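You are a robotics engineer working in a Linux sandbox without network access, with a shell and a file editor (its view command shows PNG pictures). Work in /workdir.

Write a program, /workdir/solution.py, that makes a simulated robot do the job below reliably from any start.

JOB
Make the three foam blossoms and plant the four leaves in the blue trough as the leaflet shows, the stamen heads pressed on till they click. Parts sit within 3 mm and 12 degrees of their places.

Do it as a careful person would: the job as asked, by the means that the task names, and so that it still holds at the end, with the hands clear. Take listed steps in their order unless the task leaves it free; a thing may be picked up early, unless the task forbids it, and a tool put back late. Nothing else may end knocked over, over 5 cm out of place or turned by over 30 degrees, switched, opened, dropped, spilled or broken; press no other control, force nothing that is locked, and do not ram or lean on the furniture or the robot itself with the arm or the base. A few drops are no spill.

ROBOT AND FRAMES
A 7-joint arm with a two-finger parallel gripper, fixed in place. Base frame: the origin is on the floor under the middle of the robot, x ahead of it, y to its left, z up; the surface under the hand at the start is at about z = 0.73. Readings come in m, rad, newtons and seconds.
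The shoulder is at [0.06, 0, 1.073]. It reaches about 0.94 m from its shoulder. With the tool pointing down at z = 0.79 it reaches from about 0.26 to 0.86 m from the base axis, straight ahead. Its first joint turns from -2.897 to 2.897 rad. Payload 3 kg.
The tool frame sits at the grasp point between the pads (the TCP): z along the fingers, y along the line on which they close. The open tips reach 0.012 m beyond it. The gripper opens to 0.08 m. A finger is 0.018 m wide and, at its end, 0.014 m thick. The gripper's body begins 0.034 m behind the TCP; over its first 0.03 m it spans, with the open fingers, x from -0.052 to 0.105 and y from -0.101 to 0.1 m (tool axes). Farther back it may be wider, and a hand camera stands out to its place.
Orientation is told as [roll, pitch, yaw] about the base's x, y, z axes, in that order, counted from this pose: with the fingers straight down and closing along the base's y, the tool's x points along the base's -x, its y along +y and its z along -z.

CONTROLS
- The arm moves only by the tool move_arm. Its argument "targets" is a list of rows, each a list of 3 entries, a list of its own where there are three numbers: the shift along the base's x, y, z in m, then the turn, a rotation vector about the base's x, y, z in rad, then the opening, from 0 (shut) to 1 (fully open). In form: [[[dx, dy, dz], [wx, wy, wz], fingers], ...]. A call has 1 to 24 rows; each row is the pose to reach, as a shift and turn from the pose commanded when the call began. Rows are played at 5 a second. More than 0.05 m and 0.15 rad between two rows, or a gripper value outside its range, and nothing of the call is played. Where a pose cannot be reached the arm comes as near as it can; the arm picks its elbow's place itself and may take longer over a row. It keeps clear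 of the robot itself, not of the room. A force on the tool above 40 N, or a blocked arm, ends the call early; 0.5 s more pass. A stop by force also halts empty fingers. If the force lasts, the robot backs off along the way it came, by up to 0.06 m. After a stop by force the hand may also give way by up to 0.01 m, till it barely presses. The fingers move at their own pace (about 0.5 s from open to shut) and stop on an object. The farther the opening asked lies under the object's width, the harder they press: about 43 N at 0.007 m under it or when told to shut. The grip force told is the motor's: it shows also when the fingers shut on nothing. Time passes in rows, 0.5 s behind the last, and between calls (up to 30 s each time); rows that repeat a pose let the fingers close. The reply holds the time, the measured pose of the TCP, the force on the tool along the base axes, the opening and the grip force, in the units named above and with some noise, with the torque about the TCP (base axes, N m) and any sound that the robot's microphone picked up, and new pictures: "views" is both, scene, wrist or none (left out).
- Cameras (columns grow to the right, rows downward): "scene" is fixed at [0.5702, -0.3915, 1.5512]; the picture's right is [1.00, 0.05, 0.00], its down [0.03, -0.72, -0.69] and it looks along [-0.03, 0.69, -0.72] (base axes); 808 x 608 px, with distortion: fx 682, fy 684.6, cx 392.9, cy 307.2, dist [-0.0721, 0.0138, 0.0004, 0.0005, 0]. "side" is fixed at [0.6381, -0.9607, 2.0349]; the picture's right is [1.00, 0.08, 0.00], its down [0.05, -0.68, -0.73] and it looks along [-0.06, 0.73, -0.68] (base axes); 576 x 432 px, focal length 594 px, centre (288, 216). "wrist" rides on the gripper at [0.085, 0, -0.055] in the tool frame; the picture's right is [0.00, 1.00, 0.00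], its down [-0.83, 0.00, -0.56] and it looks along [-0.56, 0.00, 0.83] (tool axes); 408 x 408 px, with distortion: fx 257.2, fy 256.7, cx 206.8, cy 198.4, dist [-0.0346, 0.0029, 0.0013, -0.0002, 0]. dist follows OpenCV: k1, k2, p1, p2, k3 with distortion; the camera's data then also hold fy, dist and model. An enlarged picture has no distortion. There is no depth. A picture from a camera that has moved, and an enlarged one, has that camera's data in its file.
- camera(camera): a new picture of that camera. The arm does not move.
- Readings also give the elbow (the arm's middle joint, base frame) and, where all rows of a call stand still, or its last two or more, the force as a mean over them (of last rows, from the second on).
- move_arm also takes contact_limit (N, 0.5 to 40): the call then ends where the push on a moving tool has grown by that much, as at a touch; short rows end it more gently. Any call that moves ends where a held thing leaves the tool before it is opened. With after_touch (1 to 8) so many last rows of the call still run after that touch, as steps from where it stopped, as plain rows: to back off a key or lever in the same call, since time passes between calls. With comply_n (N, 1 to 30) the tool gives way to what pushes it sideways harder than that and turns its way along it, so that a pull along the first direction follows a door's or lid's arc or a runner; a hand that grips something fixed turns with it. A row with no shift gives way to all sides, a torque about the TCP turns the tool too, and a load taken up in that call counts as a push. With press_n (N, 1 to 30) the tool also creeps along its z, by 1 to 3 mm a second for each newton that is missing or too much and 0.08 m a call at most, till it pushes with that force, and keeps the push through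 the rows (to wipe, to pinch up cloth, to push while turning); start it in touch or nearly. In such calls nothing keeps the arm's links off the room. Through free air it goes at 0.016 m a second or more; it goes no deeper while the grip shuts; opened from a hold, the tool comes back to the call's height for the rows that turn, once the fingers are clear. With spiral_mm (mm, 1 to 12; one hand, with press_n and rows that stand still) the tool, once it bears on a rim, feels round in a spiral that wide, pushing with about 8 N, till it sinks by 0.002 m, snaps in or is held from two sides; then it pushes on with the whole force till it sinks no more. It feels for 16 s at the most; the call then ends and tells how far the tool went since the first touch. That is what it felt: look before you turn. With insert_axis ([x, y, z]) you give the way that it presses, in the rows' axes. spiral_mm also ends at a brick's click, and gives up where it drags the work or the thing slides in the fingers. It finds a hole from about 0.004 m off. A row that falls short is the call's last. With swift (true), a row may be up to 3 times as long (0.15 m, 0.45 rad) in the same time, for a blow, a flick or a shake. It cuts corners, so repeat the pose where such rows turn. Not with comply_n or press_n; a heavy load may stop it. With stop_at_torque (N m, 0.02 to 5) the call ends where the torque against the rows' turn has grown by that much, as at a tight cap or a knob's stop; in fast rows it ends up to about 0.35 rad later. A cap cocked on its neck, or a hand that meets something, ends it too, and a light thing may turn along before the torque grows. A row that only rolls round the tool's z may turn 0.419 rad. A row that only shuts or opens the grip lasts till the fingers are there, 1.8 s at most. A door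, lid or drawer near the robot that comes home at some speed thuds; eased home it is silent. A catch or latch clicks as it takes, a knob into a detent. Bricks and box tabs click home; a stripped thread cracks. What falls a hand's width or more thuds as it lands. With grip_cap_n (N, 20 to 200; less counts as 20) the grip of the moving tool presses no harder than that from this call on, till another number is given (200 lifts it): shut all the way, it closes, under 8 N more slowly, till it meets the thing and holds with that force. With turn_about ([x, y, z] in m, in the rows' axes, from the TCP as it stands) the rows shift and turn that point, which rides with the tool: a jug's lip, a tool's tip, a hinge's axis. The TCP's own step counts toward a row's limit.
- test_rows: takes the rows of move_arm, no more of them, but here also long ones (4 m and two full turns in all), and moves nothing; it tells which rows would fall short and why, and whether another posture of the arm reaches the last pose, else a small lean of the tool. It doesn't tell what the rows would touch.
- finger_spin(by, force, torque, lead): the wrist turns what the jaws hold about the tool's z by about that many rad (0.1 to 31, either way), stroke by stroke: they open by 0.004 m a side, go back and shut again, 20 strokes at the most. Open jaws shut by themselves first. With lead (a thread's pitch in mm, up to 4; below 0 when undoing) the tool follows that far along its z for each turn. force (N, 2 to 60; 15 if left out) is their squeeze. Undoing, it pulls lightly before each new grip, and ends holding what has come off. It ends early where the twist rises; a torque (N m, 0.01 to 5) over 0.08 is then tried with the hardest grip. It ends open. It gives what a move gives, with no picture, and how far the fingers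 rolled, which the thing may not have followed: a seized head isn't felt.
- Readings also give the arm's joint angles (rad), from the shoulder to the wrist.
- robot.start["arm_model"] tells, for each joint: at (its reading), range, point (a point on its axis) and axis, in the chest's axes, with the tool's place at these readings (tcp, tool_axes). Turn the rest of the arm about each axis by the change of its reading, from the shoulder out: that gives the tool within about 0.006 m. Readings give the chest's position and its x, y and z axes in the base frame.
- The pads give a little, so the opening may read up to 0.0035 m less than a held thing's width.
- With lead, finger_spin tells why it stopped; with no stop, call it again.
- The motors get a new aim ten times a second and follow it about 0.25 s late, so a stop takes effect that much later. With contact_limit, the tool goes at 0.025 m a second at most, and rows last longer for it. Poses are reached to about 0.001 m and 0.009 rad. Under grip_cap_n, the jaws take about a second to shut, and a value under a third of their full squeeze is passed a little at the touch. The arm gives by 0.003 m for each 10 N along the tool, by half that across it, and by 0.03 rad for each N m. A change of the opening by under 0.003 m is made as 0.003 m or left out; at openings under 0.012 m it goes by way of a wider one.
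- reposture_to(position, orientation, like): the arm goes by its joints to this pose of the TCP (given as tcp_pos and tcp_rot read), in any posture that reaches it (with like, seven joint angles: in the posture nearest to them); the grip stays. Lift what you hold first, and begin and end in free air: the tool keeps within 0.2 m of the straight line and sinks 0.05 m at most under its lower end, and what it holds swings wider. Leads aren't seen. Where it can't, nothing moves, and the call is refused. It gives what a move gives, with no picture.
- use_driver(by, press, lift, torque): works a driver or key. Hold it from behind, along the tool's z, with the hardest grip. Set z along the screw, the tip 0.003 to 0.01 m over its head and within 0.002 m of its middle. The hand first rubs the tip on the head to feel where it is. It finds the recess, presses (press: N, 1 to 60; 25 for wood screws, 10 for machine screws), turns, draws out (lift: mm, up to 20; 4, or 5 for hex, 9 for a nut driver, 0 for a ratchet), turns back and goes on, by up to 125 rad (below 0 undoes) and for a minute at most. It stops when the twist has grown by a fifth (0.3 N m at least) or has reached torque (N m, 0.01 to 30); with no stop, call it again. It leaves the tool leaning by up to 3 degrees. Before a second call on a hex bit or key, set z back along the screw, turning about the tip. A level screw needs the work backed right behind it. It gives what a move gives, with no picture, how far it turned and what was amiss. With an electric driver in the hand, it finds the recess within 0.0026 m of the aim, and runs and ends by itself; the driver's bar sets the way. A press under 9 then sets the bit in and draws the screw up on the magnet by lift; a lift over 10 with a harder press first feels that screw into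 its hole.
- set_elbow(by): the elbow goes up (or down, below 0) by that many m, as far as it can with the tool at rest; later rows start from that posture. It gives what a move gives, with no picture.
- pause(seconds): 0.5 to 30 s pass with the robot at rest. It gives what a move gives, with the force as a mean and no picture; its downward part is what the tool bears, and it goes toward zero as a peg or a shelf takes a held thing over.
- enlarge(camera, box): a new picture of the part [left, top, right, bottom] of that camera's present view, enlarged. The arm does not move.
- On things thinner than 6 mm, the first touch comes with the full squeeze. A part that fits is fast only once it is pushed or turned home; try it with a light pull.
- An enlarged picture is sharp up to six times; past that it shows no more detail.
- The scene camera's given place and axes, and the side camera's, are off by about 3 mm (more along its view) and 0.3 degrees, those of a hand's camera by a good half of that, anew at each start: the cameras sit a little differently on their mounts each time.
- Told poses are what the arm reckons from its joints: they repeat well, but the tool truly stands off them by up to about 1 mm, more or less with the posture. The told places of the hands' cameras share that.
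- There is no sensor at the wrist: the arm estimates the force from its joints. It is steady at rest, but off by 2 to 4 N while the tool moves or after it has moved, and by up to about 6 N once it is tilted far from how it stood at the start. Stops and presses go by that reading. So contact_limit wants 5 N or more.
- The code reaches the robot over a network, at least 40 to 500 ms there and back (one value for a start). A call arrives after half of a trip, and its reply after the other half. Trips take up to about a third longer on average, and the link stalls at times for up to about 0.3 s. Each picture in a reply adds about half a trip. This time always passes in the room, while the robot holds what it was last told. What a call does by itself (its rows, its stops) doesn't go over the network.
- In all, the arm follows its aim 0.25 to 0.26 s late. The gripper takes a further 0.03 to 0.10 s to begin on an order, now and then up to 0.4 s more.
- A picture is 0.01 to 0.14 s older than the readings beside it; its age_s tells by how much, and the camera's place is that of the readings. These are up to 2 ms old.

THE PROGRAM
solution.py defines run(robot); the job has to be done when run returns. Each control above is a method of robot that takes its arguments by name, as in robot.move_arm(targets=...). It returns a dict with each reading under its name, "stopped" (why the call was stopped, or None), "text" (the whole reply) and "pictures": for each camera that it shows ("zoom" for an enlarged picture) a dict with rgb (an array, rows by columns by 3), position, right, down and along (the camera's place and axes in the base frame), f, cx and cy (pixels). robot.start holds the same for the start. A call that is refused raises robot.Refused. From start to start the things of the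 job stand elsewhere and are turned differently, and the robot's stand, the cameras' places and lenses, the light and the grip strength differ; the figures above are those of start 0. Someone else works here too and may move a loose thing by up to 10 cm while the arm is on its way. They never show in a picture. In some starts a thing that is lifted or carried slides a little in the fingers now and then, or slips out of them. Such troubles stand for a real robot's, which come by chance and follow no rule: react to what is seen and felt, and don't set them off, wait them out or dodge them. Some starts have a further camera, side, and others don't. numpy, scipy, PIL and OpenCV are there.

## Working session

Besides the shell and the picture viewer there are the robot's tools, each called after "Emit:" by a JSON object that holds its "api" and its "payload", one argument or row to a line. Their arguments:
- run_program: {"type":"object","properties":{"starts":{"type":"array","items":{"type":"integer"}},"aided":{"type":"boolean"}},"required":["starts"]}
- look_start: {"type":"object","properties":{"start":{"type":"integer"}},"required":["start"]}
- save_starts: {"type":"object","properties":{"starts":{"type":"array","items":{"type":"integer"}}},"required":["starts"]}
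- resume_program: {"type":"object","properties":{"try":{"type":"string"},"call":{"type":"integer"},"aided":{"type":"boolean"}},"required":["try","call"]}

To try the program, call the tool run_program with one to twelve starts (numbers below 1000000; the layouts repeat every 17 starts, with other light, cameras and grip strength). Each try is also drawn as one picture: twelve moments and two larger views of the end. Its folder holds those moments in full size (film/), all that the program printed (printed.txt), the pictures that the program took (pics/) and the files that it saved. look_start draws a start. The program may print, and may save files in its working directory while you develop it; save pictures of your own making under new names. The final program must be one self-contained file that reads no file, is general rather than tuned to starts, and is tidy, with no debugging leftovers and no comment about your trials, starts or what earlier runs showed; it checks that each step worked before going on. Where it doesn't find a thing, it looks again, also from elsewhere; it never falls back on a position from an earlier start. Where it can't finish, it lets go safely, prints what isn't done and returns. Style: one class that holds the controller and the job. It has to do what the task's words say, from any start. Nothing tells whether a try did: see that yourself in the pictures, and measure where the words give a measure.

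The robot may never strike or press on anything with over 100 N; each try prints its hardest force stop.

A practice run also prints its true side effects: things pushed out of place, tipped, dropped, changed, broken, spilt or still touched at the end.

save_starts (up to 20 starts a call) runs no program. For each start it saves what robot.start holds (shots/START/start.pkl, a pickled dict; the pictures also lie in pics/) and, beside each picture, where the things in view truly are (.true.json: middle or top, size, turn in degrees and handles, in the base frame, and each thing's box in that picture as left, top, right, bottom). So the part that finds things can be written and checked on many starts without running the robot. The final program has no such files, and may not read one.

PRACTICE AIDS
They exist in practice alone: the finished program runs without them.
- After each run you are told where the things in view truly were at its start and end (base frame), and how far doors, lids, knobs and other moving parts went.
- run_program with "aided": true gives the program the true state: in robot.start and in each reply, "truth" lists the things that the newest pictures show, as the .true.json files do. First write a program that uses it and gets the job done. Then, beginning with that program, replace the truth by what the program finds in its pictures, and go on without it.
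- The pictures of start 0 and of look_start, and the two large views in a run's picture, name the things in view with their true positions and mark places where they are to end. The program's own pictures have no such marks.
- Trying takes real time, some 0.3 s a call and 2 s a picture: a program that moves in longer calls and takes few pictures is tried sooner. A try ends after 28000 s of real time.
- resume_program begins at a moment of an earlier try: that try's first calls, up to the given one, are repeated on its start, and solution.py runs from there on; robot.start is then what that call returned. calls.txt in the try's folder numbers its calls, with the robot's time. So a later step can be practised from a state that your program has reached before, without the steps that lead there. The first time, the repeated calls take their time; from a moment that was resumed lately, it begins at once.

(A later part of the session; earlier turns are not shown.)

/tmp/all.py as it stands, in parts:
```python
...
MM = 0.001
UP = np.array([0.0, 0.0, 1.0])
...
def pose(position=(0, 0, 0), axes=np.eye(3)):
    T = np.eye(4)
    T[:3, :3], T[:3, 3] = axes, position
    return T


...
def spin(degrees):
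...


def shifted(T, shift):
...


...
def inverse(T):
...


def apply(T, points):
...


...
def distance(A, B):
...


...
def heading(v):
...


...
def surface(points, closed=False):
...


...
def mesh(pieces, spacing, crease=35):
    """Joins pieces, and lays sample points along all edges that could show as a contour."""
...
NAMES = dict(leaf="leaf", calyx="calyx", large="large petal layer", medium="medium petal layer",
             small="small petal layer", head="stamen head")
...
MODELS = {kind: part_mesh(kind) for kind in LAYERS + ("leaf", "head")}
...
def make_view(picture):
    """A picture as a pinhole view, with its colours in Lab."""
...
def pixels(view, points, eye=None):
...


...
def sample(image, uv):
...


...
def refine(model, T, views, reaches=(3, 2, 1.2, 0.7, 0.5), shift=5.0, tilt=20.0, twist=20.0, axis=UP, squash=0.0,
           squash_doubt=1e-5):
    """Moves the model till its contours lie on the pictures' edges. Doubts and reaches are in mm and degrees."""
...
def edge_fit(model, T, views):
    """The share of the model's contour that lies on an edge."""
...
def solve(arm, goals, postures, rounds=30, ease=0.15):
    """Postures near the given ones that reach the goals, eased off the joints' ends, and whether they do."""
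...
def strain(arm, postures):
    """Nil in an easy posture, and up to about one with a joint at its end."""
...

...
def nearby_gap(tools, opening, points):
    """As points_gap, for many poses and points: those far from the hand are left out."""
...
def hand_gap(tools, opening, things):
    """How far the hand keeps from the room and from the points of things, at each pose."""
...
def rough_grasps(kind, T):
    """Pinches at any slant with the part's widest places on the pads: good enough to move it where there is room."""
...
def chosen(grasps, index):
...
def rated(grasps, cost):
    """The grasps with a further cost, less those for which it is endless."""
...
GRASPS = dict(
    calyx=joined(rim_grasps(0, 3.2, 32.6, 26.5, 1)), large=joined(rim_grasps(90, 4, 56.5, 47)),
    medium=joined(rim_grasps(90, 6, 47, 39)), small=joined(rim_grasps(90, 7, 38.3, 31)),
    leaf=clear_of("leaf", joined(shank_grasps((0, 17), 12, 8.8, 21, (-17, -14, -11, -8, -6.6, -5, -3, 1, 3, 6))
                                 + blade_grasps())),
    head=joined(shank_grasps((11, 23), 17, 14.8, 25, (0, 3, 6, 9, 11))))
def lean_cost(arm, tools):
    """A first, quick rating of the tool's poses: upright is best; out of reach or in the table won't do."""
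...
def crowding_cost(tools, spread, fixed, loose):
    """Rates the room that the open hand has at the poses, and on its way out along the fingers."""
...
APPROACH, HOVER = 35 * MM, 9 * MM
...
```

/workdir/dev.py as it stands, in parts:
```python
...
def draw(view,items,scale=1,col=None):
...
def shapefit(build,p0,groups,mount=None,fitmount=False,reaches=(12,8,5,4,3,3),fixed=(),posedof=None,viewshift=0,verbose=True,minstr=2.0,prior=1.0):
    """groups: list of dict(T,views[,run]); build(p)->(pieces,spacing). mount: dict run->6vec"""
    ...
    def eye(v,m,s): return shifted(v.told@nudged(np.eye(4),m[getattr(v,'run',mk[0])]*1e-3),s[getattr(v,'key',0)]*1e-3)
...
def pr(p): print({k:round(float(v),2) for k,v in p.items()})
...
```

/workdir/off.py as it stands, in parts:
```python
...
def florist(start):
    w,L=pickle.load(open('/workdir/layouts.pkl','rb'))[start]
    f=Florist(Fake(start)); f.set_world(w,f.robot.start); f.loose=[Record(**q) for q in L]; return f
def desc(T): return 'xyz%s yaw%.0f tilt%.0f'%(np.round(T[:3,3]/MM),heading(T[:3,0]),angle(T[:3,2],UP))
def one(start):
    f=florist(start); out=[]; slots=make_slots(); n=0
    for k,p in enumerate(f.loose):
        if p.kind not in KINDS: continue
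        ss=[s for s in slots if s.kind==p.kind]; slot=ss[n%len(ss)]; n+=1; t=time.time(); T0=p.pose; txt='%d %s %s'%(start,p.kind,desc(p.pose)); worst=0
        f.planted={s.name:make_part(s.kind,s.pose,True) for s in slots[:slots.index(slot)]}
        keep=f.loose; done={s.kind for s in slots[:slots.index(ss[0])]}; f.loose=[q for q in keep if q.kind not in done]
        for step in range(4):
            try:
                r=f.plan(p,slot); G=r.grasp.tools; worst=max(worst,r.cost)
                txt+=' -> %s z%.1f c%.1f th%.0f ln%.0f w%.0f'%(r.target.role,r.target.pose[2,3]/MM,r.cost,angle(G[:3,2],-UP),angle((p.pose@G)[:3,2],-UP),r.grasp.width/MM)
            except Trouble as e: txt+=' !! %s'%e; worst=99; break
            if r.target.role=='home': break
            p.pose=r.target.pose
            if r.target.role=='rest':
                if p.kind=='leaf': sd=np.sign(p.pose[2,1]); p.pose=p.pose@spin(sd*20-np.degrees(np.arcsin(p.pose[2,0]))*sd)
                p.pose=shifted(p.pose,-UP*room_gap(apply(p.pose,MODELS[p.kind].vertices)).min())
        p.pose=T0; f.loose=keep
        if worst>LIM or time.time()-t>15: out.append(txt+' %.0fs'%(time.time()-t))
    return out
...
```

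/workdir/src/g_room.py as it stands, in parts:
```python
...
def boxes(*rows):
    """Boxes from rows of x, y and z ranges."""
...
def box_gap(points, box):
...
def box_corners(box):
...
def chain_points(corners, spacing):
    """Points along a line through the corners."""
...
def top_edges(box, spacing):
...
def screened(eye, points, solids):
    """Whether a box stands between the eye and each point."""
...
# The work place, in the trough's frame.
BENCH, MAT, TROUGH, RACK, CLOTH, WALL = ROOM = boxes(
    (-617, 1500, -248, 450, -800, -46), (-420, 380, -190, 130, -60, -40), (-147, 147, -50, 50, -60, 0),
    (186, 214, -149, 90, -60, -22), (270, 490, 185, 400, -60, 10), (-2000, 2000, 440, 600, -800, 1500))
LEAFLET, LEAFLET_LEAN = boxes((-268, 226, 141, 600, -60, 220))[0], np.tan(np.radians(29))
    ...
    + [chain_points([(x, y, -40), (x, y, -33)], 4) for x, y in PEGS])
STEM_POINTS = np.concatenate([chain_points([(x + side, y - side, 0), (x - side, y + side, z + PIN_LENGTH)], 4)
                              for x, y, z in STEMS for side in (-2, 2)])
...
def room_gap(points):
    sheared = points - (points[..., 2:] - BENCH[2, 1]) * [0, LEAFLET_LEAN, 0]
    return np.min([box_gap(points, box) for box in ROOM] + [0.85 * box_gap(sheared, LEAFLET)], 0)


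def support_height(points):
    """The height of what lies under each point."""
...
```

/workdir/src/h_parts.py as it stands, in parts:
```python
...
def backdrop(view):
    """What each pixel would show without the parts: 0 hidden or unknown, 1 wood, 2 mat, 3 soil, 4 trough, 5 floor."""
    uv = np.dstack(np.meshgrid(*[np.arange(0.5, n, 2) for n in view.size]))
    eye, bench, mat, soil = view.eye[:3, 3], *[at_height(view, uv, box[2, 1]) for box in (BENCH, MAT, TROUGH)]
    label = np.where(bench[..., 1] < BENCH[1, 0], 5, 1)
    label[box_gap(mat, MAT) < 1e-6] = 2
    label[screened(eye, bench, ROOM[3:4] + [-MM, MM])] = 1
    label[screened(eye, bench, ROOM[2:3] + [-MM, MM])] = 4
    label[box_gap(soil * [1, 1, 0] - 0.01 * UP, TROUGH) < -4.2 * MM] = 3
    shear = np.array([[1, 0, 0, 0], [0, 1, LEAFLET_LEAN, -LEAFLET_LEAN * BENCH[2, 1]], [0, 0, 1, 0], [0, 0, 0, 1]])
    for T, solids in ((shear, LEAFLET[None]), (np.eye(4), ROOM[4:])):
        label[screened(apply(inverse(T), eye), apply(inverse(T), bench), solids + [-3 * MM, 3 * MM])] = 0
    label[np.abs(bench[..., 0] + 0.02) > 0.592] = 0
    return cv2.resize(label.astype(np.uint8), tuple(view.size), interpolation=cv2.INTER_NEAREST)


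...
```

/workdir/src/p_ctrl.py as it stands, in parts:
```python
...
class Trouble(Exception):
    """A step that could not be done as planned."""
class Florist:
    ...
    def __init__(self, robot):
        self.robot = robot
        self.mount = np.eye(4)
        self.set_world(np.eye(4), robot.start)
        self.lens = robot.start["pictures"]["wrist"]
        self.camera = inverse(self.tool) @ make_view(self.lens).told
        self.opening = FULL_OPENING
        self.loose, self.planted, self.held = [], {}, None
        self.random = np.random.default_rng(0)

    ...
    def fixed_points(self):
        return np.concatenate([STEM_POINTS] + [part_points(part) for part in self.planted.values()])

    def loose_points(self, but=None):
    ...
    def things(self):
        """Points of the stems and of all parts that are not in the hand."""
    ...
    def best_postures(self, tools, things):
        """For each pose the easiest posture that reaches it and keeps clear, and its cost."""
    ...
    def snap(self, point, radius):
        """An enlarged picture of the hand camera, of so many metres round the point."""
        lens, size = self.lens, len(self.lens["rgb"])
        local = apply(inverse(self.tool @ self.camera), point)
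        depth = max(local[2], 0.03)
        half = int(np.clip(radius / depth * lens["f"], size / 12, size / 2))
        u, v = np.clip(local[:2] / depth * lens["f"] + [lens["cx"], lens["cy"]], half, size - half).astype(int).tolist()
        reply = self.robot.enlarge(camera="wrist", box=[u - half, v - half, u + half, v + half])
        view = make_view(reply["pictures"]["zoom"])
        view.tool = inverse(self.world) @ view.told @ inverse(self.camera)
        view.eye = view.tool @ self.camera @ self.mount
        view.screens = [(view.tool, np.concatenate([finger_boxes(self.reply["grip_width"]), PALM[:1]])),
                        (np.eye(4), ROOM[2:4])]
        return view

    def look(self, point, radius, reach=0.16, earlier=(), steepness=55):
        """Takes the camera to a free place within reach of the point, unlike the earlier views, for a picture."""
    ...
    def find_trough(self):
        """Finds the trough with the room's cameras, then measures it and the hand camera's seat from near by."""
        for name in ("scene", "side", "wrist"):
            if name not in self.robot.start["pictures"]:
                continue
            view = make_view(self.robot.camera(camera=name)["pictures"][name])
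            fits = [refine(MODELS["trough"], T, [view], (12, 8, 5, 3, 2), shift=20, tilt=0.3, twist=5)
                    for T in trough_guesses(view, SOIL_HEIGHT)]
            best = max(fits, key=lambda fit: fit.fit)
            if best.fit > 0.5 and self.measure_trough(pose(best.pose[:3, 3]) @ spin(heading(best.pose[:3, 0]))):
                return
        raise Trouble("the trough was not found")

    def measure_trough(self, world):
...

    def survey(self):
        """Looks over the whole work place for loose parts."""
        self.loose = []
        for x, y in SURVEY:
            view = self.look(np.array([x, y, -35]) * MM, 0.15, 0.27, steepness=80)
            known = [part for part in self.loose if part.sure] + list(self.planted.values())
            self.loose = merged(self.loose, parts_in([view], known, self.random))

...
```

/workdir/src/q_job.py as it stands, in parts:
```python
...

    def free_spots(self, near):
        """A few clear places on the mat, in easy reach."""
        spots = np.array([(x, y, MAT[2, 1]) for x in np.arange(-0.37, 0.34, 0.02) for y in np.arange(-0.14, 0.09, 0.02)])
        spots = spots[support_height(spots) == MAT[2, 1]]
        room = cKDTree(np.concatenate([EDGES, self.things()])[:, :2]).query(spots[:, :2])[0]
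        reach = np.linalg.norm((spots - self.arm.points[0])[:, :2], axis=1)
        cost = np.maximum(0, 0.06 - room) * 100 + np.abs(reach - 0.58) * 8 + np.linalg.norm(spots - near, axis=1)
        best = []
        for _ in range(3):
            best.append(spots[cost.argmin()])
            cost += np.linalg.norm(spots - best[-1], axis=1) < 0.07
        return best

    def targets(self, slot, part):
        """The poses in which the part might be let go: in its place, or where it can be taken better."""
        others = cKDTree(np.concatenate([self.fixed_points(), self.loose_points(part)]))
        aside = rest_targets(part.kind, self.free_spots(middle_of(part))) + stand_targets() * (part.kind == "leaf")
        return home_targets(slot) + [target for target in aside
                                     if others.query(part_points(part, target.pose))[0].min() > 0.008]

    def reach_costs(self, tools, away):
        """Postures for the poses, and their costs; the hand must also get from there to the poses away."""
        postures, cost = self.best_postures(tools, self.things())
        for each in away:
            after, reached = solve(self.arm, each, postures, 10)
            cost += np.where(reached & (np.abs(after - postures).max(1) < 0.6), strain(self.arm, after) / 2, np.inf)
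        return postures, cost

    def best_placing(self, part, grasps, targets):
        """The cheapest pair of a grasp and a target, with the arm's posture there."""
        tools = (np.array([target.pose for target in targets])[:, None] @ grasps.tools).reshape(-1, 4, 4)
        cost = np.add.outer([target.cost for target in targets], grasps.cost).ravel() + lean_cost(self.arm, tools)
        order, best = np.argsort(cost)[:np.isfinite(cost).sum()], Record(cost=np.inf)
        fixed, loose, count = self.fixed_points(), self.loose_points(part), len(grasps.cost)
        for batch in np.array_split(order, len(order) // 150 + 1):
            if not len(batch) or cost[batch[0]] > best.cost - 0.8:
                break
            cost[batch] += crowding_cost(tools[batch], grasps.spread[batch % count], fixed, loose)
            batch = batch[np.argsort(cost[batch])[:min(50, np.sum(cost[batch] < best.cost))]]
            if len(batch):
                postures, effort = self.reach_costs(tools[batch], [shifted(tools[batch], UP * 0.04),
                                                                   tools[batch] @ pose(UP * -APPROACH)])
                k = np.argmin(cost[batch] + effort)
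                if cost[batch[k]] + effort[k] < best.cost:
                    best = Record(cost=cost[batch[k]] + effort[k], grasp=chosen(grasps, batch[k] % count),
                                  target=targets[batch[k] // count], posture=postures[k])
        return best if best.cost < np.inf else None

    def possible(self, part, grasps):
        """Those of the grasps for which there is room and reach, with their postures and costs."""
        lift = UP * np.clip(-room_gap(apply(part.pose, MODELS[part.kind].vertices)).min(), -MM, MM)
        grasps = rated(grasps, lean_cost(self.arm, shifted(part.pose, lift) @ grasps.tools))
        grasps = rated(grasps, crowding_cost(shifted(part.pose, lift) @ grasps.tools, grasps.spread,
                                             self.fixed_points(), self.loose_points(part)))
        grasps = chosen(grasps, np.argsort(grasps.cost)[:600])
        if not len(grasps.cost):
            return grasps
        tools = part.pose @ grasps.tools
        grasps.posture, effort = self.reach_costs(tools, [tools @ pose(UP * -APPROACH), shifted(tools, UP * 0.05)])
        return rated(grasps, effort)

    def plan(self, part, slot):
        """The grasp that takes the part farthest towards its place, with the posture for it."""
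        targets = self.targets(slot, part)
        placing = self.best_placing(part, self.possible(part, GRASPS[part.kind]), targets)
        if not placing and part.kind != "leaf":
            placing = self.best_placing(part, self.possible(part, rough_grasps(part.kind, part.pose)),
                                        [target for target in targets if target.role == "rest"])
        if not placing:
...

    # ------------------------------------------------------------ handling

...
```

View /workdir/v/a.png

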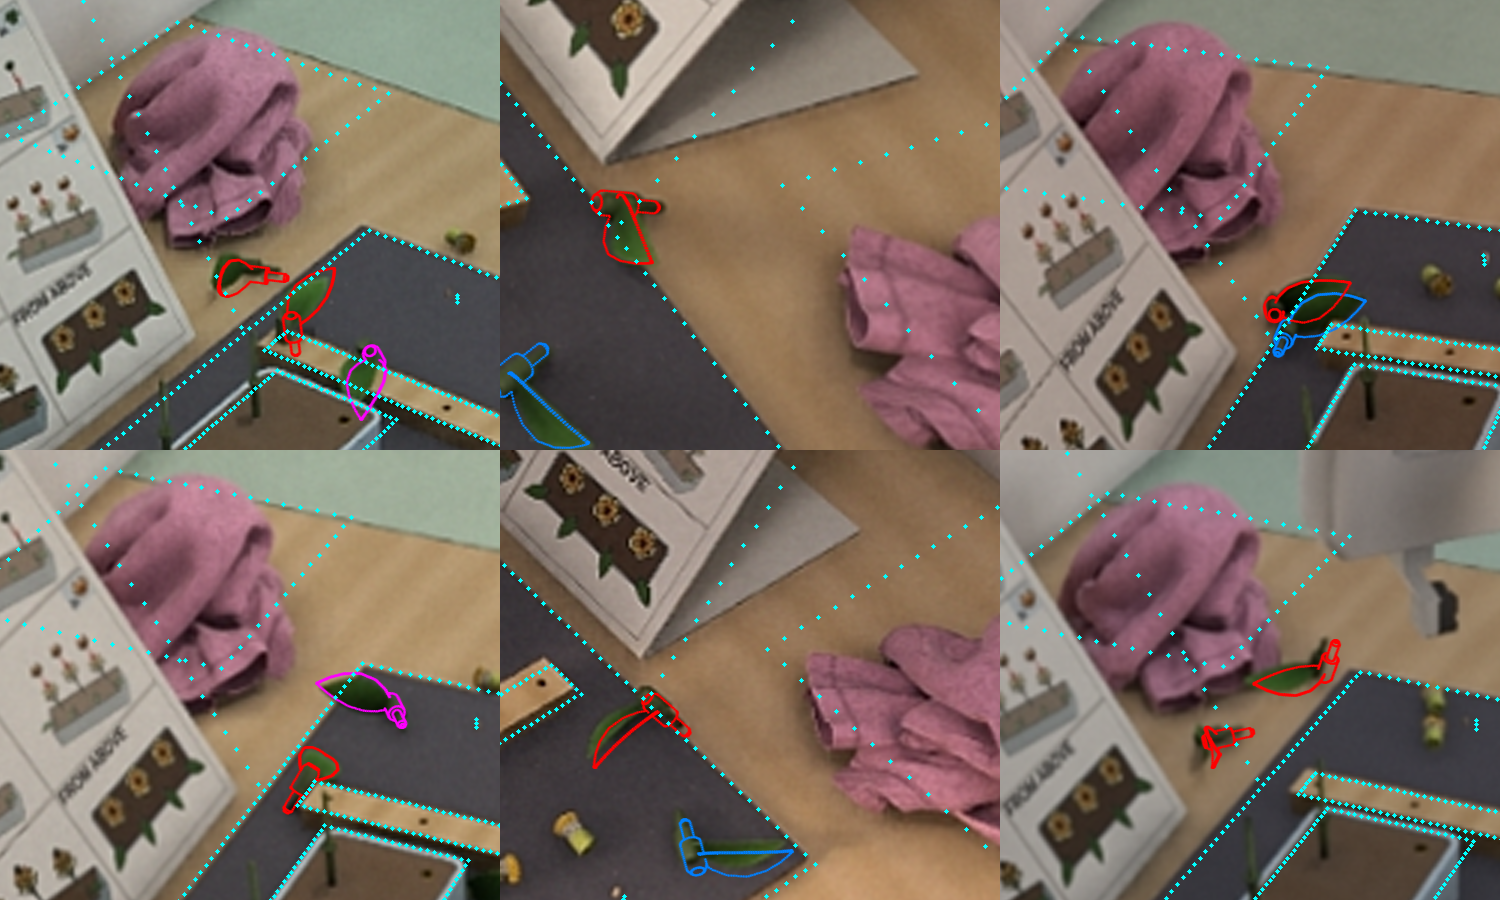

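```bash
cd /workdir && cat > chk12.py <<'E'
from off import *
ims=[]
def board(W,H,lean): 
    s,c=np.sin(np.radians(lean)),np.cos(np.radians(lean)); return mesh([surface([[(-W/2,0,0),(W/2,0,0)],[(-W/2,H*s,H*c),(W/2,H*s,H*c)]])],6)
M=board(420,297,29)
for s in range(17):
    f=florist(s); v=make_view(f.robot.start['pictures']['scene']); v.eye=inverse(f.world)@v.told
    t=refine(MODELS['trough'],np.eye(4),[v],(8,5,3,2),shift=5,tilt=.3,twist=.5); v.eye=inverse(t.pose)@v.eye
    fits=[refine(M,pose([x*MM,.141,-.046]),[v],(12,8,5,3,2),shift=8,tilt=1,twist=3) for x in range(-70,40,15)]
    b=max(fits,key=lambda f:f.fit); print(s,desc(b.pose),'%.2f'%b.fit)
    if s in (3,4,6,8,11,0):
        x,y=np.meshgrid(np.arange(.15,.55,.001),np.arange(.45,.05,-.001)); im=sample(v.rgb,pixels(v,np.dstack([x,y,0*x-.046])))[...,::-1].copy()
        for k in range(50,400,50): im[k,::4]=255; im[::4,k]=255
        ims.append(im)
        if s==0: a=draw(v,[(M,b.pose)])
cv2.imwrite('v/a.png',np.vstack([np.hstack(ims[:3]),np.hstack(ims[3:])]))
E
python chk12.py
```

```text
0 xyz[-16. 137. -49.] yaw-0 tilt1 0.74
1 xyz[-17. 136. -48.] yaw-0 tilt0 0.78
2 xyz[-23. 138. -49.] yaw0 tilt0 0.69
3 xyz[-24. 137. -48.] yaw0 tilt0 0.80
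4 xyz[-19. 140. -54.] yaw0 tilt1 0.77
5 xyz[-13. 137. -49.] yaw-0 tilt0 0.49
6 xyz[-28. 135. -47.] yaw0 tilt1 0.73
7 xyz[ -2. 140. -55.] yaw0 tilt1 0.75
8 xyz[  7. 137. -51.] yaw-0 tilt0 0.84
9 xyz[-19. 142. -61.] yaw-1 tilt1 0.79
10 xyz[-19. 141. -50.] yaw-0 tilt1 0.78
11 xyz[-47. 142. -56.] yaw0 tilt1 0.76
12 xyz[-24. 152. -48.] yaw0 tilt1 0.86
13 xyz[-18. 139. -52.] yaw0 tilt0 0.75
14 xyz[-21. 146. -60.] yaw0 tilt0 0.84
15 xyz[  8. 134. -47.] yaw0 tilt1 0.77
16 xyz[-17. 138. -47.] yaw-0 tilt0 0.74
```

View /workdir/v/a.png

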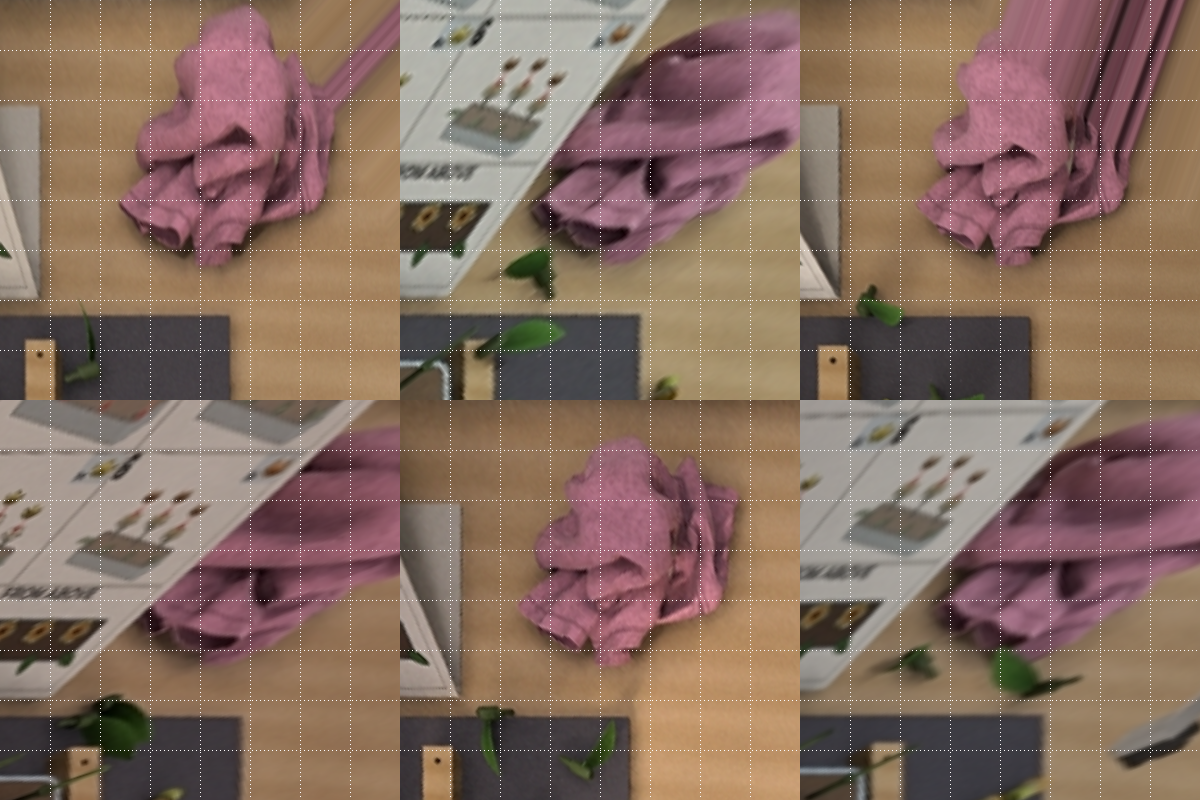

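```bash
cd /workdir && cat > chk12.py <<'E'
from off import *
def build(p): 
    s,c=np.sin(np.radians(p['lean'])),np.cos(np.radians(p['lean'])); W,H,y=p['W'],p['H'],p['y']; return [surface([[(-W/2,y,-46),(W/2,y,-46)],[(-W/2,y+H*s,-46+H*c),(W/2,y+H*s,-46+H*c)]])],6
p=dict(W=420,H=297,lean=25,y=152)
V=[];ims=[]
for s in (0,3,4,8,11,15):
    f=florist(s); v=make_view(f.robot.start['pictures']['scene']); v.eye=inverse(f.world)@v.told
    t=refine(MODELS['trough'],np.eye(4),[v],(8,5,3,2),shift=5,tilt=.3,twist=.5); v.eye=inverse(t.pose)@v.eye; V.append(v)
    M=mesh(*build(p)); x=max(range(-70,40,2),key=lambda x:edge_fit(M,pose([x*MM,0,0]),[v])); print(s,x)
    im=draw(v,[(M,pose([x*MM,0,0]))]); c=pixels(v,[0,.22,.08]).astype(int); ims.append(np.pad(im,((300,300),(300,300),(0,0)))[c[1]+100:c[1]+500,c[0]+80:c[0]+520])
cv2.imwrite('v/a.png',np.vstack([np.hstack(ims[:3]),np.hstack(ims[3:])]))
E
python chk12.py
```

```text
0 -20
3 -18
4 -22
8 2
11 -46
15 20
```

View /workdir/v/a.png

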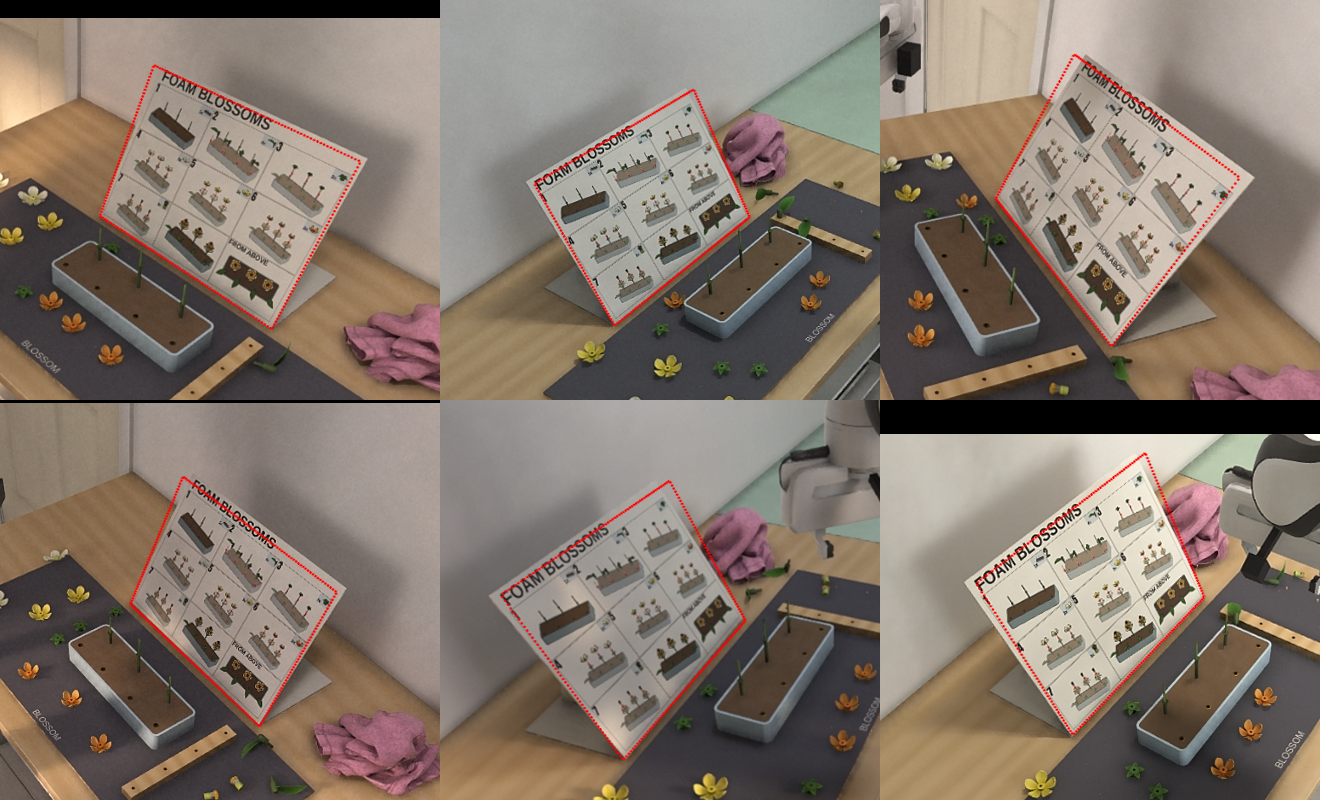

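```bash
cd /workdir && cat > chk12.py <<'E'
from off import *
def build(p): 
    s,c=np.sin(np.radians(p['lean'])),np.cos(np.radians(p['lean'])); W,H,y=p['W'],p['H'],p['y']; return [surface([[(-W/2,y,-46),(W/2,y,-46)],[(-W/2,y+H*s,-46+H*c),(W/2,y+H*s,-46+H*c)]])],6
p=dict(W=420,H=297,lean=30,y=151); M=mesh(*build(p)); G=[]
for s in range(17):
    f=florist(s); v=make_view(f.robot.start['pictures']['scene']); v.eye=inverse(f.world)@v.told
    t=refine(MODELS['trough'],np.eye(4),[v],(8,5,3,2),shift=5,tilt=.3,twist=.5); v.eye=v.told=inverse(t.pose)@v.eye
    fits=[refine(M,pose([x*MM,0,0]),[v],(8,5,3,2),shift=4,tilt=.3,twist=.5) for x in range(-60,40,10)]
    b=max(fits,key=lambda f:f.fit); print(s,desc(b.pose),'%.2f'%b.fit,[(round(f.pose[0,3]/MM),round(f.fit,2)) for f in fits if f.fit>b.fit-.1 and distance(f.pose,b.pose)>.003]); G.append(dict(T=pose([b.pose[0,3],0,0]),views=[v]))
p,*_=shapefit(build,p,G,posedof=[0],reaches=(4,3,3),verbose=False,prior=.2); pr(p); print([round(g['T'][0,3]/MM) for g in G])
E
python chk12.py
```

```text
0 xyz[-21.   0.   0.] yaw0 tilt0 0.80 [(-28, 0.72)]
1 xyz[-24.   1.  -0.] yaw0 tilt0 0.86 [(-34, 0.76), (-22, 0.85)]
2 xyz[-20.   0.   2.] yaw-0 tilt0 0.76 []
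3 xyz[-16.   2.  -0.] yaw-0 tilt0 0.85 [(-18, 0.85)]
4 xyz[-20.  -1.   2.] yaw0 tilt0 0.86 [(-36, 0.8), (-30, 0.82)]
5 xyz[-25.   2.  -2.] yaw-0 tilt0 0.54 [(-20, 0.54)]
6 xyz[-18.  -1.   1.] yaw-0 tilt0 0.82 [(-9, 0.72), (-3, 0.75)]
7 xyz[ 2.  1. -1.] yaw-0 tilt0 0.83 []
8 xyz[2. 0. 4.] yaw0 tilt0 0.84 [(-8, 0.76), (0, 0.83)]
9 xyz[-15.   2.   0.] yaw0 tilt0 0.80 [(-25, 0.8)]
10 xyz[-21.   0.   1.] yaw0 tilt0 0.84 [(-29, 0.77)]
11 xyz[-41.   3.   1.] yaw1 tilt0 0.81 [(-43, 0.73)]
12 xyz[-22.  -1.  -1.] yaw0 tilt0 0.85 [(-33, 0.81), (-31, 0.81)]
13 xyz[-19.  -2.   2.] yaw0 tilt0 0.81 [(-27, 0.76)]
14 xyz[-20.   4.   1.] yaw0 tilt0 0.84 [(-30, 0.76)]
15 xyz[16. -1. -1.] yaw-0 tilt0 0.85 [(26, 0.8)]
16 xyz[-22.   0.   2.] yaw0 tilt0 0.80 [(-30, 0.73)]Traceback (most recent call last):
  File "/workdir/chk12.py", line 10, in <module>
    p,*_=shapefit(build,p,G,posedof=[0],reaches=(4,3,3),verbose=False,prior=.2); pr(p); print([round(g['T'][0,3]/MM) for g in G])
         ~~~~~~~~^^^^^^^^^^^^^^^^^^^^^^^^^^^^^^^^^^^^^^^^^^^^^^^^^^^^^^^^^^^^^^
  File "/workdir/dev.py", line 51, in shapefit
    x=np.zeros(nx); r=res(x); Jx=np.array([(res(x+1e-3*e)-r)/1e-3 for e in np.eye(nx)]).T; n0=sum(len(o[2]) for o in obs)
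                      ~~~^^^
  File "/workdir/dev.py", line 44, in res
    dp,Ts,m,s=unpack(x); V=V0+np.tensordot(dp,J,1) if names else V0; P=V[M.ends[:,0]]*(1-M.share)+V[M.ends[:,1]]*M.share
                                                                         ^^^^^^
AttributeError: 'types.SimpleNamespace' object has no attribute 'ends'
```

```bash
cd /workdir && python - <<'E'
s=open('src/g_room.py').read()
old=s[s.index("BENCH, MAT, TROUGH"):s.index("STEM_POINTS =")]
new='''BENCH, MAT, TROUGH, RACK, *CLOTH, WALL = ROOM = boxes(
    (-617, 1500, -248, 450, -800, -46), (-420, 380, -190, 130, -60, -40), (-147, 147, -50, 50, -60, 0),
    (186, 214, -149, 90, -60, -22), (280, 345, 215, 290, -60, -22), (345, 400, 192, 260, -60, -24),
    (295, 490, 255, 420, -60, 20), (-2000, 2000, 440, 600, -800, 1500))
RACK_HOLES = ((200, -135), (200, -65), (200, 5), (200, 75))
PEGS = ((335, 20), (335, -50), (335, -120))
EDGES = np.concatenate([top_edges(MAT, 8), top_edges(TROUGH, 5), top_edges(RACK, 5)] + [top_edges(box, 15) for box in CLOTH]
                       + [chain_points([(x, y, -40), (x, y, -33)], 4) for x, y in PEGS])
# The leaflet leans back, and may stand more to the left or to the right: its frame is sheared, its middle always there.
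SHEAR = np.array([[1, 0, 0, 0], [0, 1, 0.577, 0.151 - 0.577 * BENCH[2, 1]], [0, 0, 1, 0], [0, 0, 0, 1]])
LEAFLET, LEAFLET_MIDDLE = boxes((-210, 210, 0, 200, -46, 211), (-180, 150, 0, 400, -60, 215))
MODELS["leaflet"] = mesh([surface(apply(SHEAR, box_corners(LEAFLET)[:4]).reshape(2, 2, 3) / MM)], 6)
'''
s=s.replace(old,new)
s=s.replace('''    sheared = points - (points[..., 2:] - BENCH[2, 1]) * [0, LEAFLET_LEAN, 0]
    return np.min([box_gap(points, box) for box in ROOM] + [0.85 * box_gap(sheared, LEAFLET)], 0)
''','''    return np.min([box_gap(points, box) for box in ROOM] + [0.85 * box_gap(apply(inverse(SHEAR), points), LEAFLET_MIDDLE)], 0)


def leaflet_ends(box):
    """Points of the leaflet's face to the left and right of its middle."""
    across = np.r_[np.arange(box[0, 0], LEAFLET_MIDDLE[0, 0], 0.013), np.arange(box[0, 1], LEAFLET_MIDDLE[0, 1], -0.013)]
    return apply(SHEAR, [(x, 0, z) for x in across for z in np.linspace(*box[2], 20)])
''')
open('src/g_room.py','w').write(s)
s=open('src/h_parts.py').read()
old=s[s.index("    shear = np.array"):s.index("        label[screened(apply(inverse(T), eye)")]
s=s.replace(old,"    for T, solids in (view.screens[-1], (np.eye(4), ROOM[4:])):\n")
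open('src/h_parts.py','w').write(s)
s=open('src/p_ctrl.py').read()
s=s.replace('''                        (np.eye(4), ROOM[2:4])]
''','''                        (np.eye(4), ROOM[2:4]), (SHEAR, self.leaflet[None])]
''')
s=s.replace('''        self.random = np''','''        self.leaflet = LEAFLET + np.array([(-60, 40), (0, 0), (0, 0)]) * MM
        self.random = np''')
s=s.replace('''np.concatenate([STEM_POINTS] + [part''','''np.concatenate([STEM_POINTS, leaflet_ends(self.leaflet)] + [part''')
s=s.replace('''spin(heading(best.pose[:3, 0]))):
                return
''','''spin(heading(best.pose[:3, 0]))):
                view.eye = inverse(best.pose) @ view.told
                return self.find_leaflet(view)
''')
s=s.replace('''    def survey(self):''','''    def find_leaflet(self, overview):
        """Narrows down the room that is left free for the leaflet."""
        views = [overview, self.look(np.array([0.19, 0.15, -0.03]), 0.1, 0.24, steepness=60)]
        views[-1].screens.pop()
        best = max((refine(MODELS["leaflet"], pose((x, 0, 0)), views, (8, 5, 3, 2), shift=4, tilt=0.3, twist=0.5)
                    for x in np.arange(-0.06, 0.04, 0.01)), key=lambda fit: fit.fit)
        if best.fit > 0.6:
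            self.leaflet = LEAFLET + np.array([best.pose[0, 3] + np.array([-6, 6]) * MM, (0, 0), (0, 0)])

    def survey(self):''')
open('src/p_ctrl.py','w').write(s)

s=open('src/q_job.py').read()
old=s[s.index('    def best_placing('):s.index('    # ------------------------------------------------------------ handling')]
new='''    def best_placing(self, part, grasps, targets):
        """The cheapest pair of a grasp and a target, with the arm's postures for taking and for setting down."""
        count, best = len(grasps.cost), Record(cost=np.inf)
        tools = (np.array([target.pose for target in targets])[:, None] @ grasps.tools).reshape(-1, 4, 4)
        cost = np.add.outer([target.cost for target in targets], grasps.cost).ravel() + lean_cost(self.arm, tools)
        order, fixed, loose = np.argsort(cost)[:np.isfinite(cost).sum()], self.fixed_points(), self.loose_points(part)
        first, taking = np.tile(self.posture, (count, 1)), np.full(count, 0 if part is self.held else np.nan)
        for batch in np.array_split(order, len(order) // 150 + 1):
            if not len(batch) or cost[batch[0]] > best.cost - 0.8:
                break
            batch = batch[~np.isinf(taking[batch % count])]
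            cost[batch] += crowding_cost(tools[batch], grasps.spread[batch % count], fixed, loose)
            batch = batch[np.argsort(cost[batch])[:min(50, np.sum(cost[batch] < best.cost))]]
            if not len(batch):
                continue
            new = np.unique(batch[np.isnan(taking[batch % count])] % count)
            if len(new):
                first[new], taking[new] = self.reach_costs(part.pose @ grasps.tools[new])
            last, setting = self.reach_costs(tools[batch])
            total = cost[batch] + taking[batch % count] + setting
            if total.min() < best.cost:
                target, grasp = divmod(batch[total.argmin()], count)
                best = Record(cost=total.min(), grasp=chosen(grasps, grasp), target=targets[target], first=first[grasp],
                              last=last[total.argmin()])
        return best if best.cost < np.inf else None

    def possible(self, part, grasps):
        """Those of the grasps for which there is room."""
        lift = UP * np.clip(-room_gap(apply(part.pose, MODELS[part.kind].vertices)).min(), -MM, MM)
        grasps = rated(grasps, lean_cost(self.arm, shifted(part.pose, lift) @ grasps.tools))
        return rated(grasps, crowding_cost(shifted(part.pose, lift) @ grasps.tools, grasps.spread, self.fixed_points(),
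                                           self.loose_points(part)))

    def plan(self, part, slot):
        """The grasp that takes the part farthest towards its place."""
        targets = self.targets(slot, part)
        placing = self.best_placing(part, self.possible(part, GRASPS[part.kind]), targets)
        if not placing and part.kind != "leaf":
            grasps = self.possible(part, rough_grasps(part.kind, part.pose))
            placing = self.best_placing(part, chosen(grasps, np.argsort(grasps.cost)[:600]),
                                        [target for target in targets if target.role == "rest"])
        if not placing:
            raise Trouble(f"no way to take the {NAMES[part.kind]}")
        return placing

'''
s=s.replace(old,new)
old=s[s.index('    def reach_costs('):s.index('    def best_placing(')]
new='''    def reach_costs(self, tools):
        """Postures for the poses, and their costs; the hand must also get away from there, upwards and backwards."""
        postures, cost = self.best_postures(tools, self.things())
        for away in (shifted(tools, UP * 0.045), tools @ pose(UP * -APPROACH)):
            after, reached = solve(self.arm, away, postures, 10)
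            cost += np.where(reached & (np.abs(after - postures).max(1) < 0.6), strain(self.arm, after) / 2, np.inf)
        return postures, cost

'''
s=s.replace(old,new)
old=s[s.index('    def free_spots('):s.index('    def targets(')]
new='''    def free_spots(self, near):
        """A few clear places on the mat, away from all that is tall, and in easy reach."""
        spots = np.array([(x, y, MAT[2, 1]) for x in np.arange(-0.37, 0.34, 0.02) for y in np.arange(-0.14, 0.09, 0.02)])
        spots, points = spots[support_height(spots) == MAT[2, 1]], np.concatenate([EDGES, self.things()])
        low, tall = [cKDTree(some[:, :2]).query(spots[:, :2])[0] for some in (points, points[points[:, 2] > -0.01])]
        reach = np.linalg.norm((spots - self.arm.points[0])[:, :2], axis=1)
        cost = (np.maximum(0, 0.05 - low) * 100 + np.maximum(0, 0.11 - tall) * 40 + np.maximum(0.08, np.abs(reach - 0.58)) * 12
                + np.linalg.norm(spots - near, axis=1))
        best = []
        for _ in range(3):
            best.append(spots[cost.argmin()])
            cost += np.linalg.norm(spots - best[-1], axis=1) < 0.07
        return best

'''
s=s.replace(old,new)
open('src/q_job.py','w').write(s)
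s=open('off.py').read()
s=s.replace("f.loose=[Record(**q) for q in L]; return f","f.loose=[Record(**q) for q in L]; x={7:2,8:2,11:-41,15:16}.get(start%17,-20); f.leaflet=LEAFLET+np.array([[x-6,x+6],[0,0],[0,0]])*MM; return f")
s=s.replace("txt+=' -> %s z%.1f c%.1f","txt+=' -> %s %s c%.1f").replace("r.target.role,r.target.pose[2,3]/MM,r.cost","r.target.role,np.round(r.target.pose[:3,3]/MM).astype(int),r.cost")
open('off.py','w').write(s)
E
export OMP_NUM_THREADS=1 OPENBLAS_NUM_THREADS=1; time python off.py leaf,head 11
```

```text
{'calyx': 840, 'large': 840, 'medium': 840, 'small': 840, 'leaf': 11798, 'head': 19512}
0 leaf xyz[ 248. -196.  -25.] yaw-74 tilt172 -> rest [-382 -152  -29] c17.6 th132 ln47 w12 -> stand [-125  -30    7] c7.8 th77 ln13 w12 -> home [-45 -30   0] c1.4 th0 ln0 w12 6s
0 leaf xyz[234.  66. -34.] yaw109 tilt90 -> rest [-375 -136  -32] c14.8 th94 ln31 w4 -> stand [125 -30   7] c8.3 th66 ln24 w12 -> home [125 -30   0] c1.3 th0 ln0 w12 2s
0 head xyz[226. -68. -34.] yaw7 tilt85 -> rest [ 264 -129  -33] c13.7 th81 ln9 w26 -> home [95 22 66] c2.3 th33 ln52 w17 3s
0 head xyz[381.  17. -39.] yaw69 tilt88 -> rest [ 264 -129  -33] c14.7 th86 ln27 w25 -> home [-95  22  66] c2.3 th33 ln52 w17 1s
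1 leaf xyz[333. 148. -27.] yaw-174 tilt160 -> rest [ 286 -144  -32] c15.4 th132 ln30 w12 -> stand [-125  -30    7] c7.5 th77 ln13 w12 -> home [ 45 -30   0] c1.8 th0 ln0 w12 2s
2 leaf xyz[386.  76. -38.] yaw36 tilt96 -> rest [-266 -104  -32] c14.1 th87 ln10 w4 -> stand [-125  -30    6] c7.3 th77 ln13 w12 -> home [ 45 -30   0] c1.9 th0 ln0 w12 4s
3 leaf xyz[284. 160. -40.] yaw-157 tilt90 !! no way to take the leaf 0s
4 leaf xyz[ 231. -208.  -27.] yaw11 tilt148 -> rest [ 254 -116  -32] c15.0 th110 ln39 w12 -> stand [-125  -30    7] c7.8 th77 ln13 w12 -> home [-45 -30   0] c0.8 th0 ln0 w12 4s
4 leaf xyz[222. 147. -40.] yaw-4 tilt72 -> rest [254 -84 -32] c16.5 th55 ln17 w12 -> stand [125 -30   7] c8.2 th66 ln24 w12 -> home [125 -30   0] c1.3 th0 ln0 w12 2s
4 head xyz[374.  -5. -32.] yaw53 tilt107 -> rest [ 264 -131  -33] c14.9 th99 ln9 w17 -> home [95 22 66] c2.6 th66 ln19 w17 1s
5 leaf xyz[ 304. -199.  -25.] yaw28 tilt160 -> rest [275 -84 -32] c15.7 th132 ln44 w12 -> stand [-125  -30    6] c7.7 th77 ln13 w12 -> home [ 45 -30   0] c1.8 th0 ln0 w12 5s
5 head xyz[240. -10. -35.] yaw-47 tilt76 -> rest [276  29 -33] c13.9 th82 ln7 w26 -> home [95 22 66] c2.5 th66 ln19 w17 3s
6 leaf xyz[204. 121. -33.] yaw-82 tilt92 -> rest [ 265 -124  -32] c19.7 th85 ln20 w4 -> stand [-125  -30    9] c8.3 th66 ln24 w12 -> home [-125  -30    0] c1.1 th0 ln0 w12 2s
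6 leaf xyz[248. 144. -39.] yaw-59 tilt73 !! no way to take the leaf 0s
6 head xyz[395. -25. -38.] yaw-63 tilt88 -> rest [ 264 -151  -33] c14.0 th110 ln22 w17 -> home [-95  22  66] c2.6 th66 ln19 w17 1s
7 leaf xyz[205.  99. -27.] yaw19 tilt44 !! no way to take the leaf 0s
7 leaf xyz[319.  75. -31.] yaw129 tilt90 -> rest [265 -76 -32] c13.8 th99 ln9 w12 -> stand [-125  -30    6] c7.7 th77 ln13 w12 -> home [ 45 -30   0] c1.2 th0 ln0 w12 2s
8 leaf xyz[253. 130. -35.] yaw-73 tilt53 !! no way to take the leaf 0s
9 leaf xyz[393.  78. -28.] yaw84 tilt172 !! no way to take the leaf 13s
9 leaf xyz[ 204. -166.  -33.] yaw-136 tilt90 -> rest [281 -72 -32] c14.1 th85 ln6 w4 -> stand [-125  -30    6] c7.8 th77 ln13 w12 -> home [ 45 -30   0] c2.1 th0 ln0 w12 4s
9 leaf xyz[238. 146. -40.] yaw-48 tilt75 -> rest [281 -12 -32] c14.2 th82 ln8 w4 -> stand [125 -30   7] c12.8 th66 ln24 w12 -> home [125 -30   0] c1.2 th0 ln0 w12 2s
10 leaf xyz[271. 103. -34.] yaw-88 tilt90 -> rest [-294  -96  -32] c14.8 th85 ln19 w4 -> stand [-125  -30    6] c8.1 th77 ln13 w12 -> home [ 45 -30   0] c2.1 th0 ln0 w12 3s
10 leaf xyz[219. 114. -34.] yaw-86 tilt90 -> rest [-315  -84  -32] c15.6 th84 ln28 w4 -> stand [125 -30   7] c10.1 th77 ln13 w12 -> home [125 -30   0] c2.6 th0 ln0 w12 2s
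10 head xyz[224. -42. -34.] yaw-28 tilt86 -> rest [-244 -151  -33] c13.8 th82 ln9 w26 -> home [ 0 22 84] c3.3 th44 ln41 w17 2s
10 head xyz[392.  -2. -40.] yaw49 tilt66 -> rest [-244 -151  -33] c14.4 th82 ln27 w26 -> home [-95  22  66] c3.4 th44 ln41 w17 2s
11 leaf xyz[367. 148. -26.] yaw137 tilt160 !! no way to take the leaf 0s
11 leaf xyz[262. 178. -39.] yaw-135 tilt90 !! no way to take the leaf 0s
13 leaf xyz[321.  85. -32.] yaw-123 tilt90 -> rest [-334 -136  -32] c14.7 th80 ln19 w4 -> stand [-125  -30    6] c7.8 th77 ln13 w12 -> home [-125  -30    0] c2.0 th0 ln0 w12 2s
14 leaf xyz[275. 117. -35.] yaw165 tilt84 -> rest [-214 -156  -29] c20.5 th110 ln27 w12 -> stand [-125  -30    6] c8.1 th77 ln16 w12 -> home [ 45 -30   0] c1.2 th0 ln0 w12 2s
14 leaf xyz[317. 114. -35.] yaw-78 tilt90 -> rest [-205 -124  -32] c14.3 th82 ln11 w4 -> stand [-125  -30    6] c7.9 th77 ln16 w12 -> home [-125  -30    0] c0.9 th0 ln0 w12 3s
14 leaf xyz[ 221. -209.  -40.] yaw-99 tilt90 -> rest [-261 -128  -32] c14.0 th88 ln8 w12 -> stand [125 -30   7] c8.2 th66 ln24 w12 -> stand [125 -30   0] c4.1 th22 ln22 w12 -> home [125 -30   0] c1.0 th0 ln0 w12 2s
15 head xyz[377.  25. -33.] yaw152 tilt105 -> rest [276 -69 -33] c14.2 th95 ln16 w26 -> home [95 22 66] c3.6 th88 ln10 w17 2s
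real	1m25.114s
user	2m33.038s
sys	0m6.063s
```

```bash
cd /workdir && cat > off2.py <<'E'
from off import *
for s,pt in ((3,(284,160)),(6,(248,144)),(7,(205,99)),(8,(253,130)),(9,(393,78)),(11,(367,148)),(11,(262,178))):
    f=florist(s); p=min(f.loose,key=lambda p:np.linalg.norm(p.pose[:2,3]/MM-pt))
    low=room_gap(apply(p.pose, MODELS[p.kind].vertices)).min(); T=shifted(p.pose,UP*np.clip(-low,-MM,MM))
    print(s,desc(p.pose),'x',np.round(p.pose[:3,0],2),'y',np.round(p.pose[:3,1],2),'z',np.round(p.pose[:3,2],2),'low%.1f R%.0f dir%.0f'%(low/MM,np.linalg.norm((p.pose[:3,3]-f.arm.points[0])[:2])/MM,heading(p.pose[:3,3]-f.arm.points[0])))
    for w in (12,3.5):
        g=GRASPS['leaf']; g=chosen(g,np.abs(g.width-w*MM)<1e-5); g=rated(g,lean_cost(f.arm,T@g.tools)); n=[len(g.cost)]
        if len(g.cost):
            t=T@g.tools; n.append('room %.1f fixed %.1f loose %.1f'%(hand_gap(t,g.spread,np.zeros((0,3))).max()/MM,hand_gap(t,g.spread,f.fixed_points()).max()/MM,nearby_gap(t,g.spread,f.loose_points(p)).max()/MM))
            g=rated(g,crowding_cost(t,g.spread,f.fixed_points(),f.loose_points(p))); n.append(len(g.cost))
        if len(g.cost): n.append(('reach',int(np.isfinite(f.reach_costs(p.pose@g.tools)[1]).sum())))
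        print('    ',w,n)
E
python off2.py
```

```text
3 xyz[284. 160. -40.] yaw-157 tilt90 x [-0.85 -0.36  0.38] y [0.36 0.14 0.92] z [-0.38  0.92  0.01] low-0.0 R842 dir64
     12 [739, 'room 0.3 fixed 0.3 loose 6.5', 0]
     3.5 [18, 'room -26.9 fixed -26.9 loose -5.8', 0]
6 xyz[248. 144. -39.] yaw-59 tilt73 x [ 0.49 -0.82  0.31] y [0.12 0.41 0.91] z [-0.87 -0.4   0.29] low-0.4 R880 dir65
     12 [0]
     3.5 [20, 'room 9.9 fixed 9.9 loose -3.3', 0]
7 xyz[205.  99. -27.] yaw19 tilt44 x [ 0.8   0.28 -0.52] y [-0.02  0.89  0.45] z [ 0.59 -0.35  0.72] low0.5 R786 dir73
     12 [2552, 'room -1.9 fixed -2.0 loose 1000.0', 0]
     3.5 [3, 'room -88.8 fixed -88.8 loose 46.9', 0]
8 xyz[253. 130. -35.] yaw-73 tilt53 x [ 0.27 -0.9  -0.35] y [ 0.7  -0.07  0.71] z [-0.66 -0.44  0.61] low0.1 R803 dir66
     12 [921, 'room 5.2 fixed -2.2 loose 62.6', 0]
     3.5 [35, 'room -35.6 fixed -35.6 loose -15.4', 0]
9 xyz[393.  78. -28.] yaw84 tilt172 x [0.1  0.98 0.15] y [ 1.   -0.1  -0.01] z [ 0.01  0.15 -0.99] low-2.1 R729 dir59
     12 [4063, 'room 10.4 fixed 10.4 loose 33.8', 1978, ('reach', 1961)]
     3.5 [29, 'room -99.2 fixed -99.2 loose -9.5', 0]
11 xyz[367. 148. -26.] yaw137 tilt160 x [-0.71  0.66  0.23] y [0.7  0.66 0.26] z [ 0.02  0.34 -0.94] low-0.0 R871 dir59
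     12 [618, 'room 10.3 fixed 10.3 loose 20.4', 69, ('reach', 69)]
     3.5 [0]
11 xyz[262. 178. -39.] yaw-135 tilt90 x [-0.66 -0.66  0.36] y [0.26 0.25 0.93] z [-0.7   0.71  0.  ] low-0.1 R850 dir67
     12 [388, 'room -7.3 fixed -7.3 loose 41.8', 0]
     3.5 [29, 'room -27.8 fixed -27.8 loose 51.4', 0]
```

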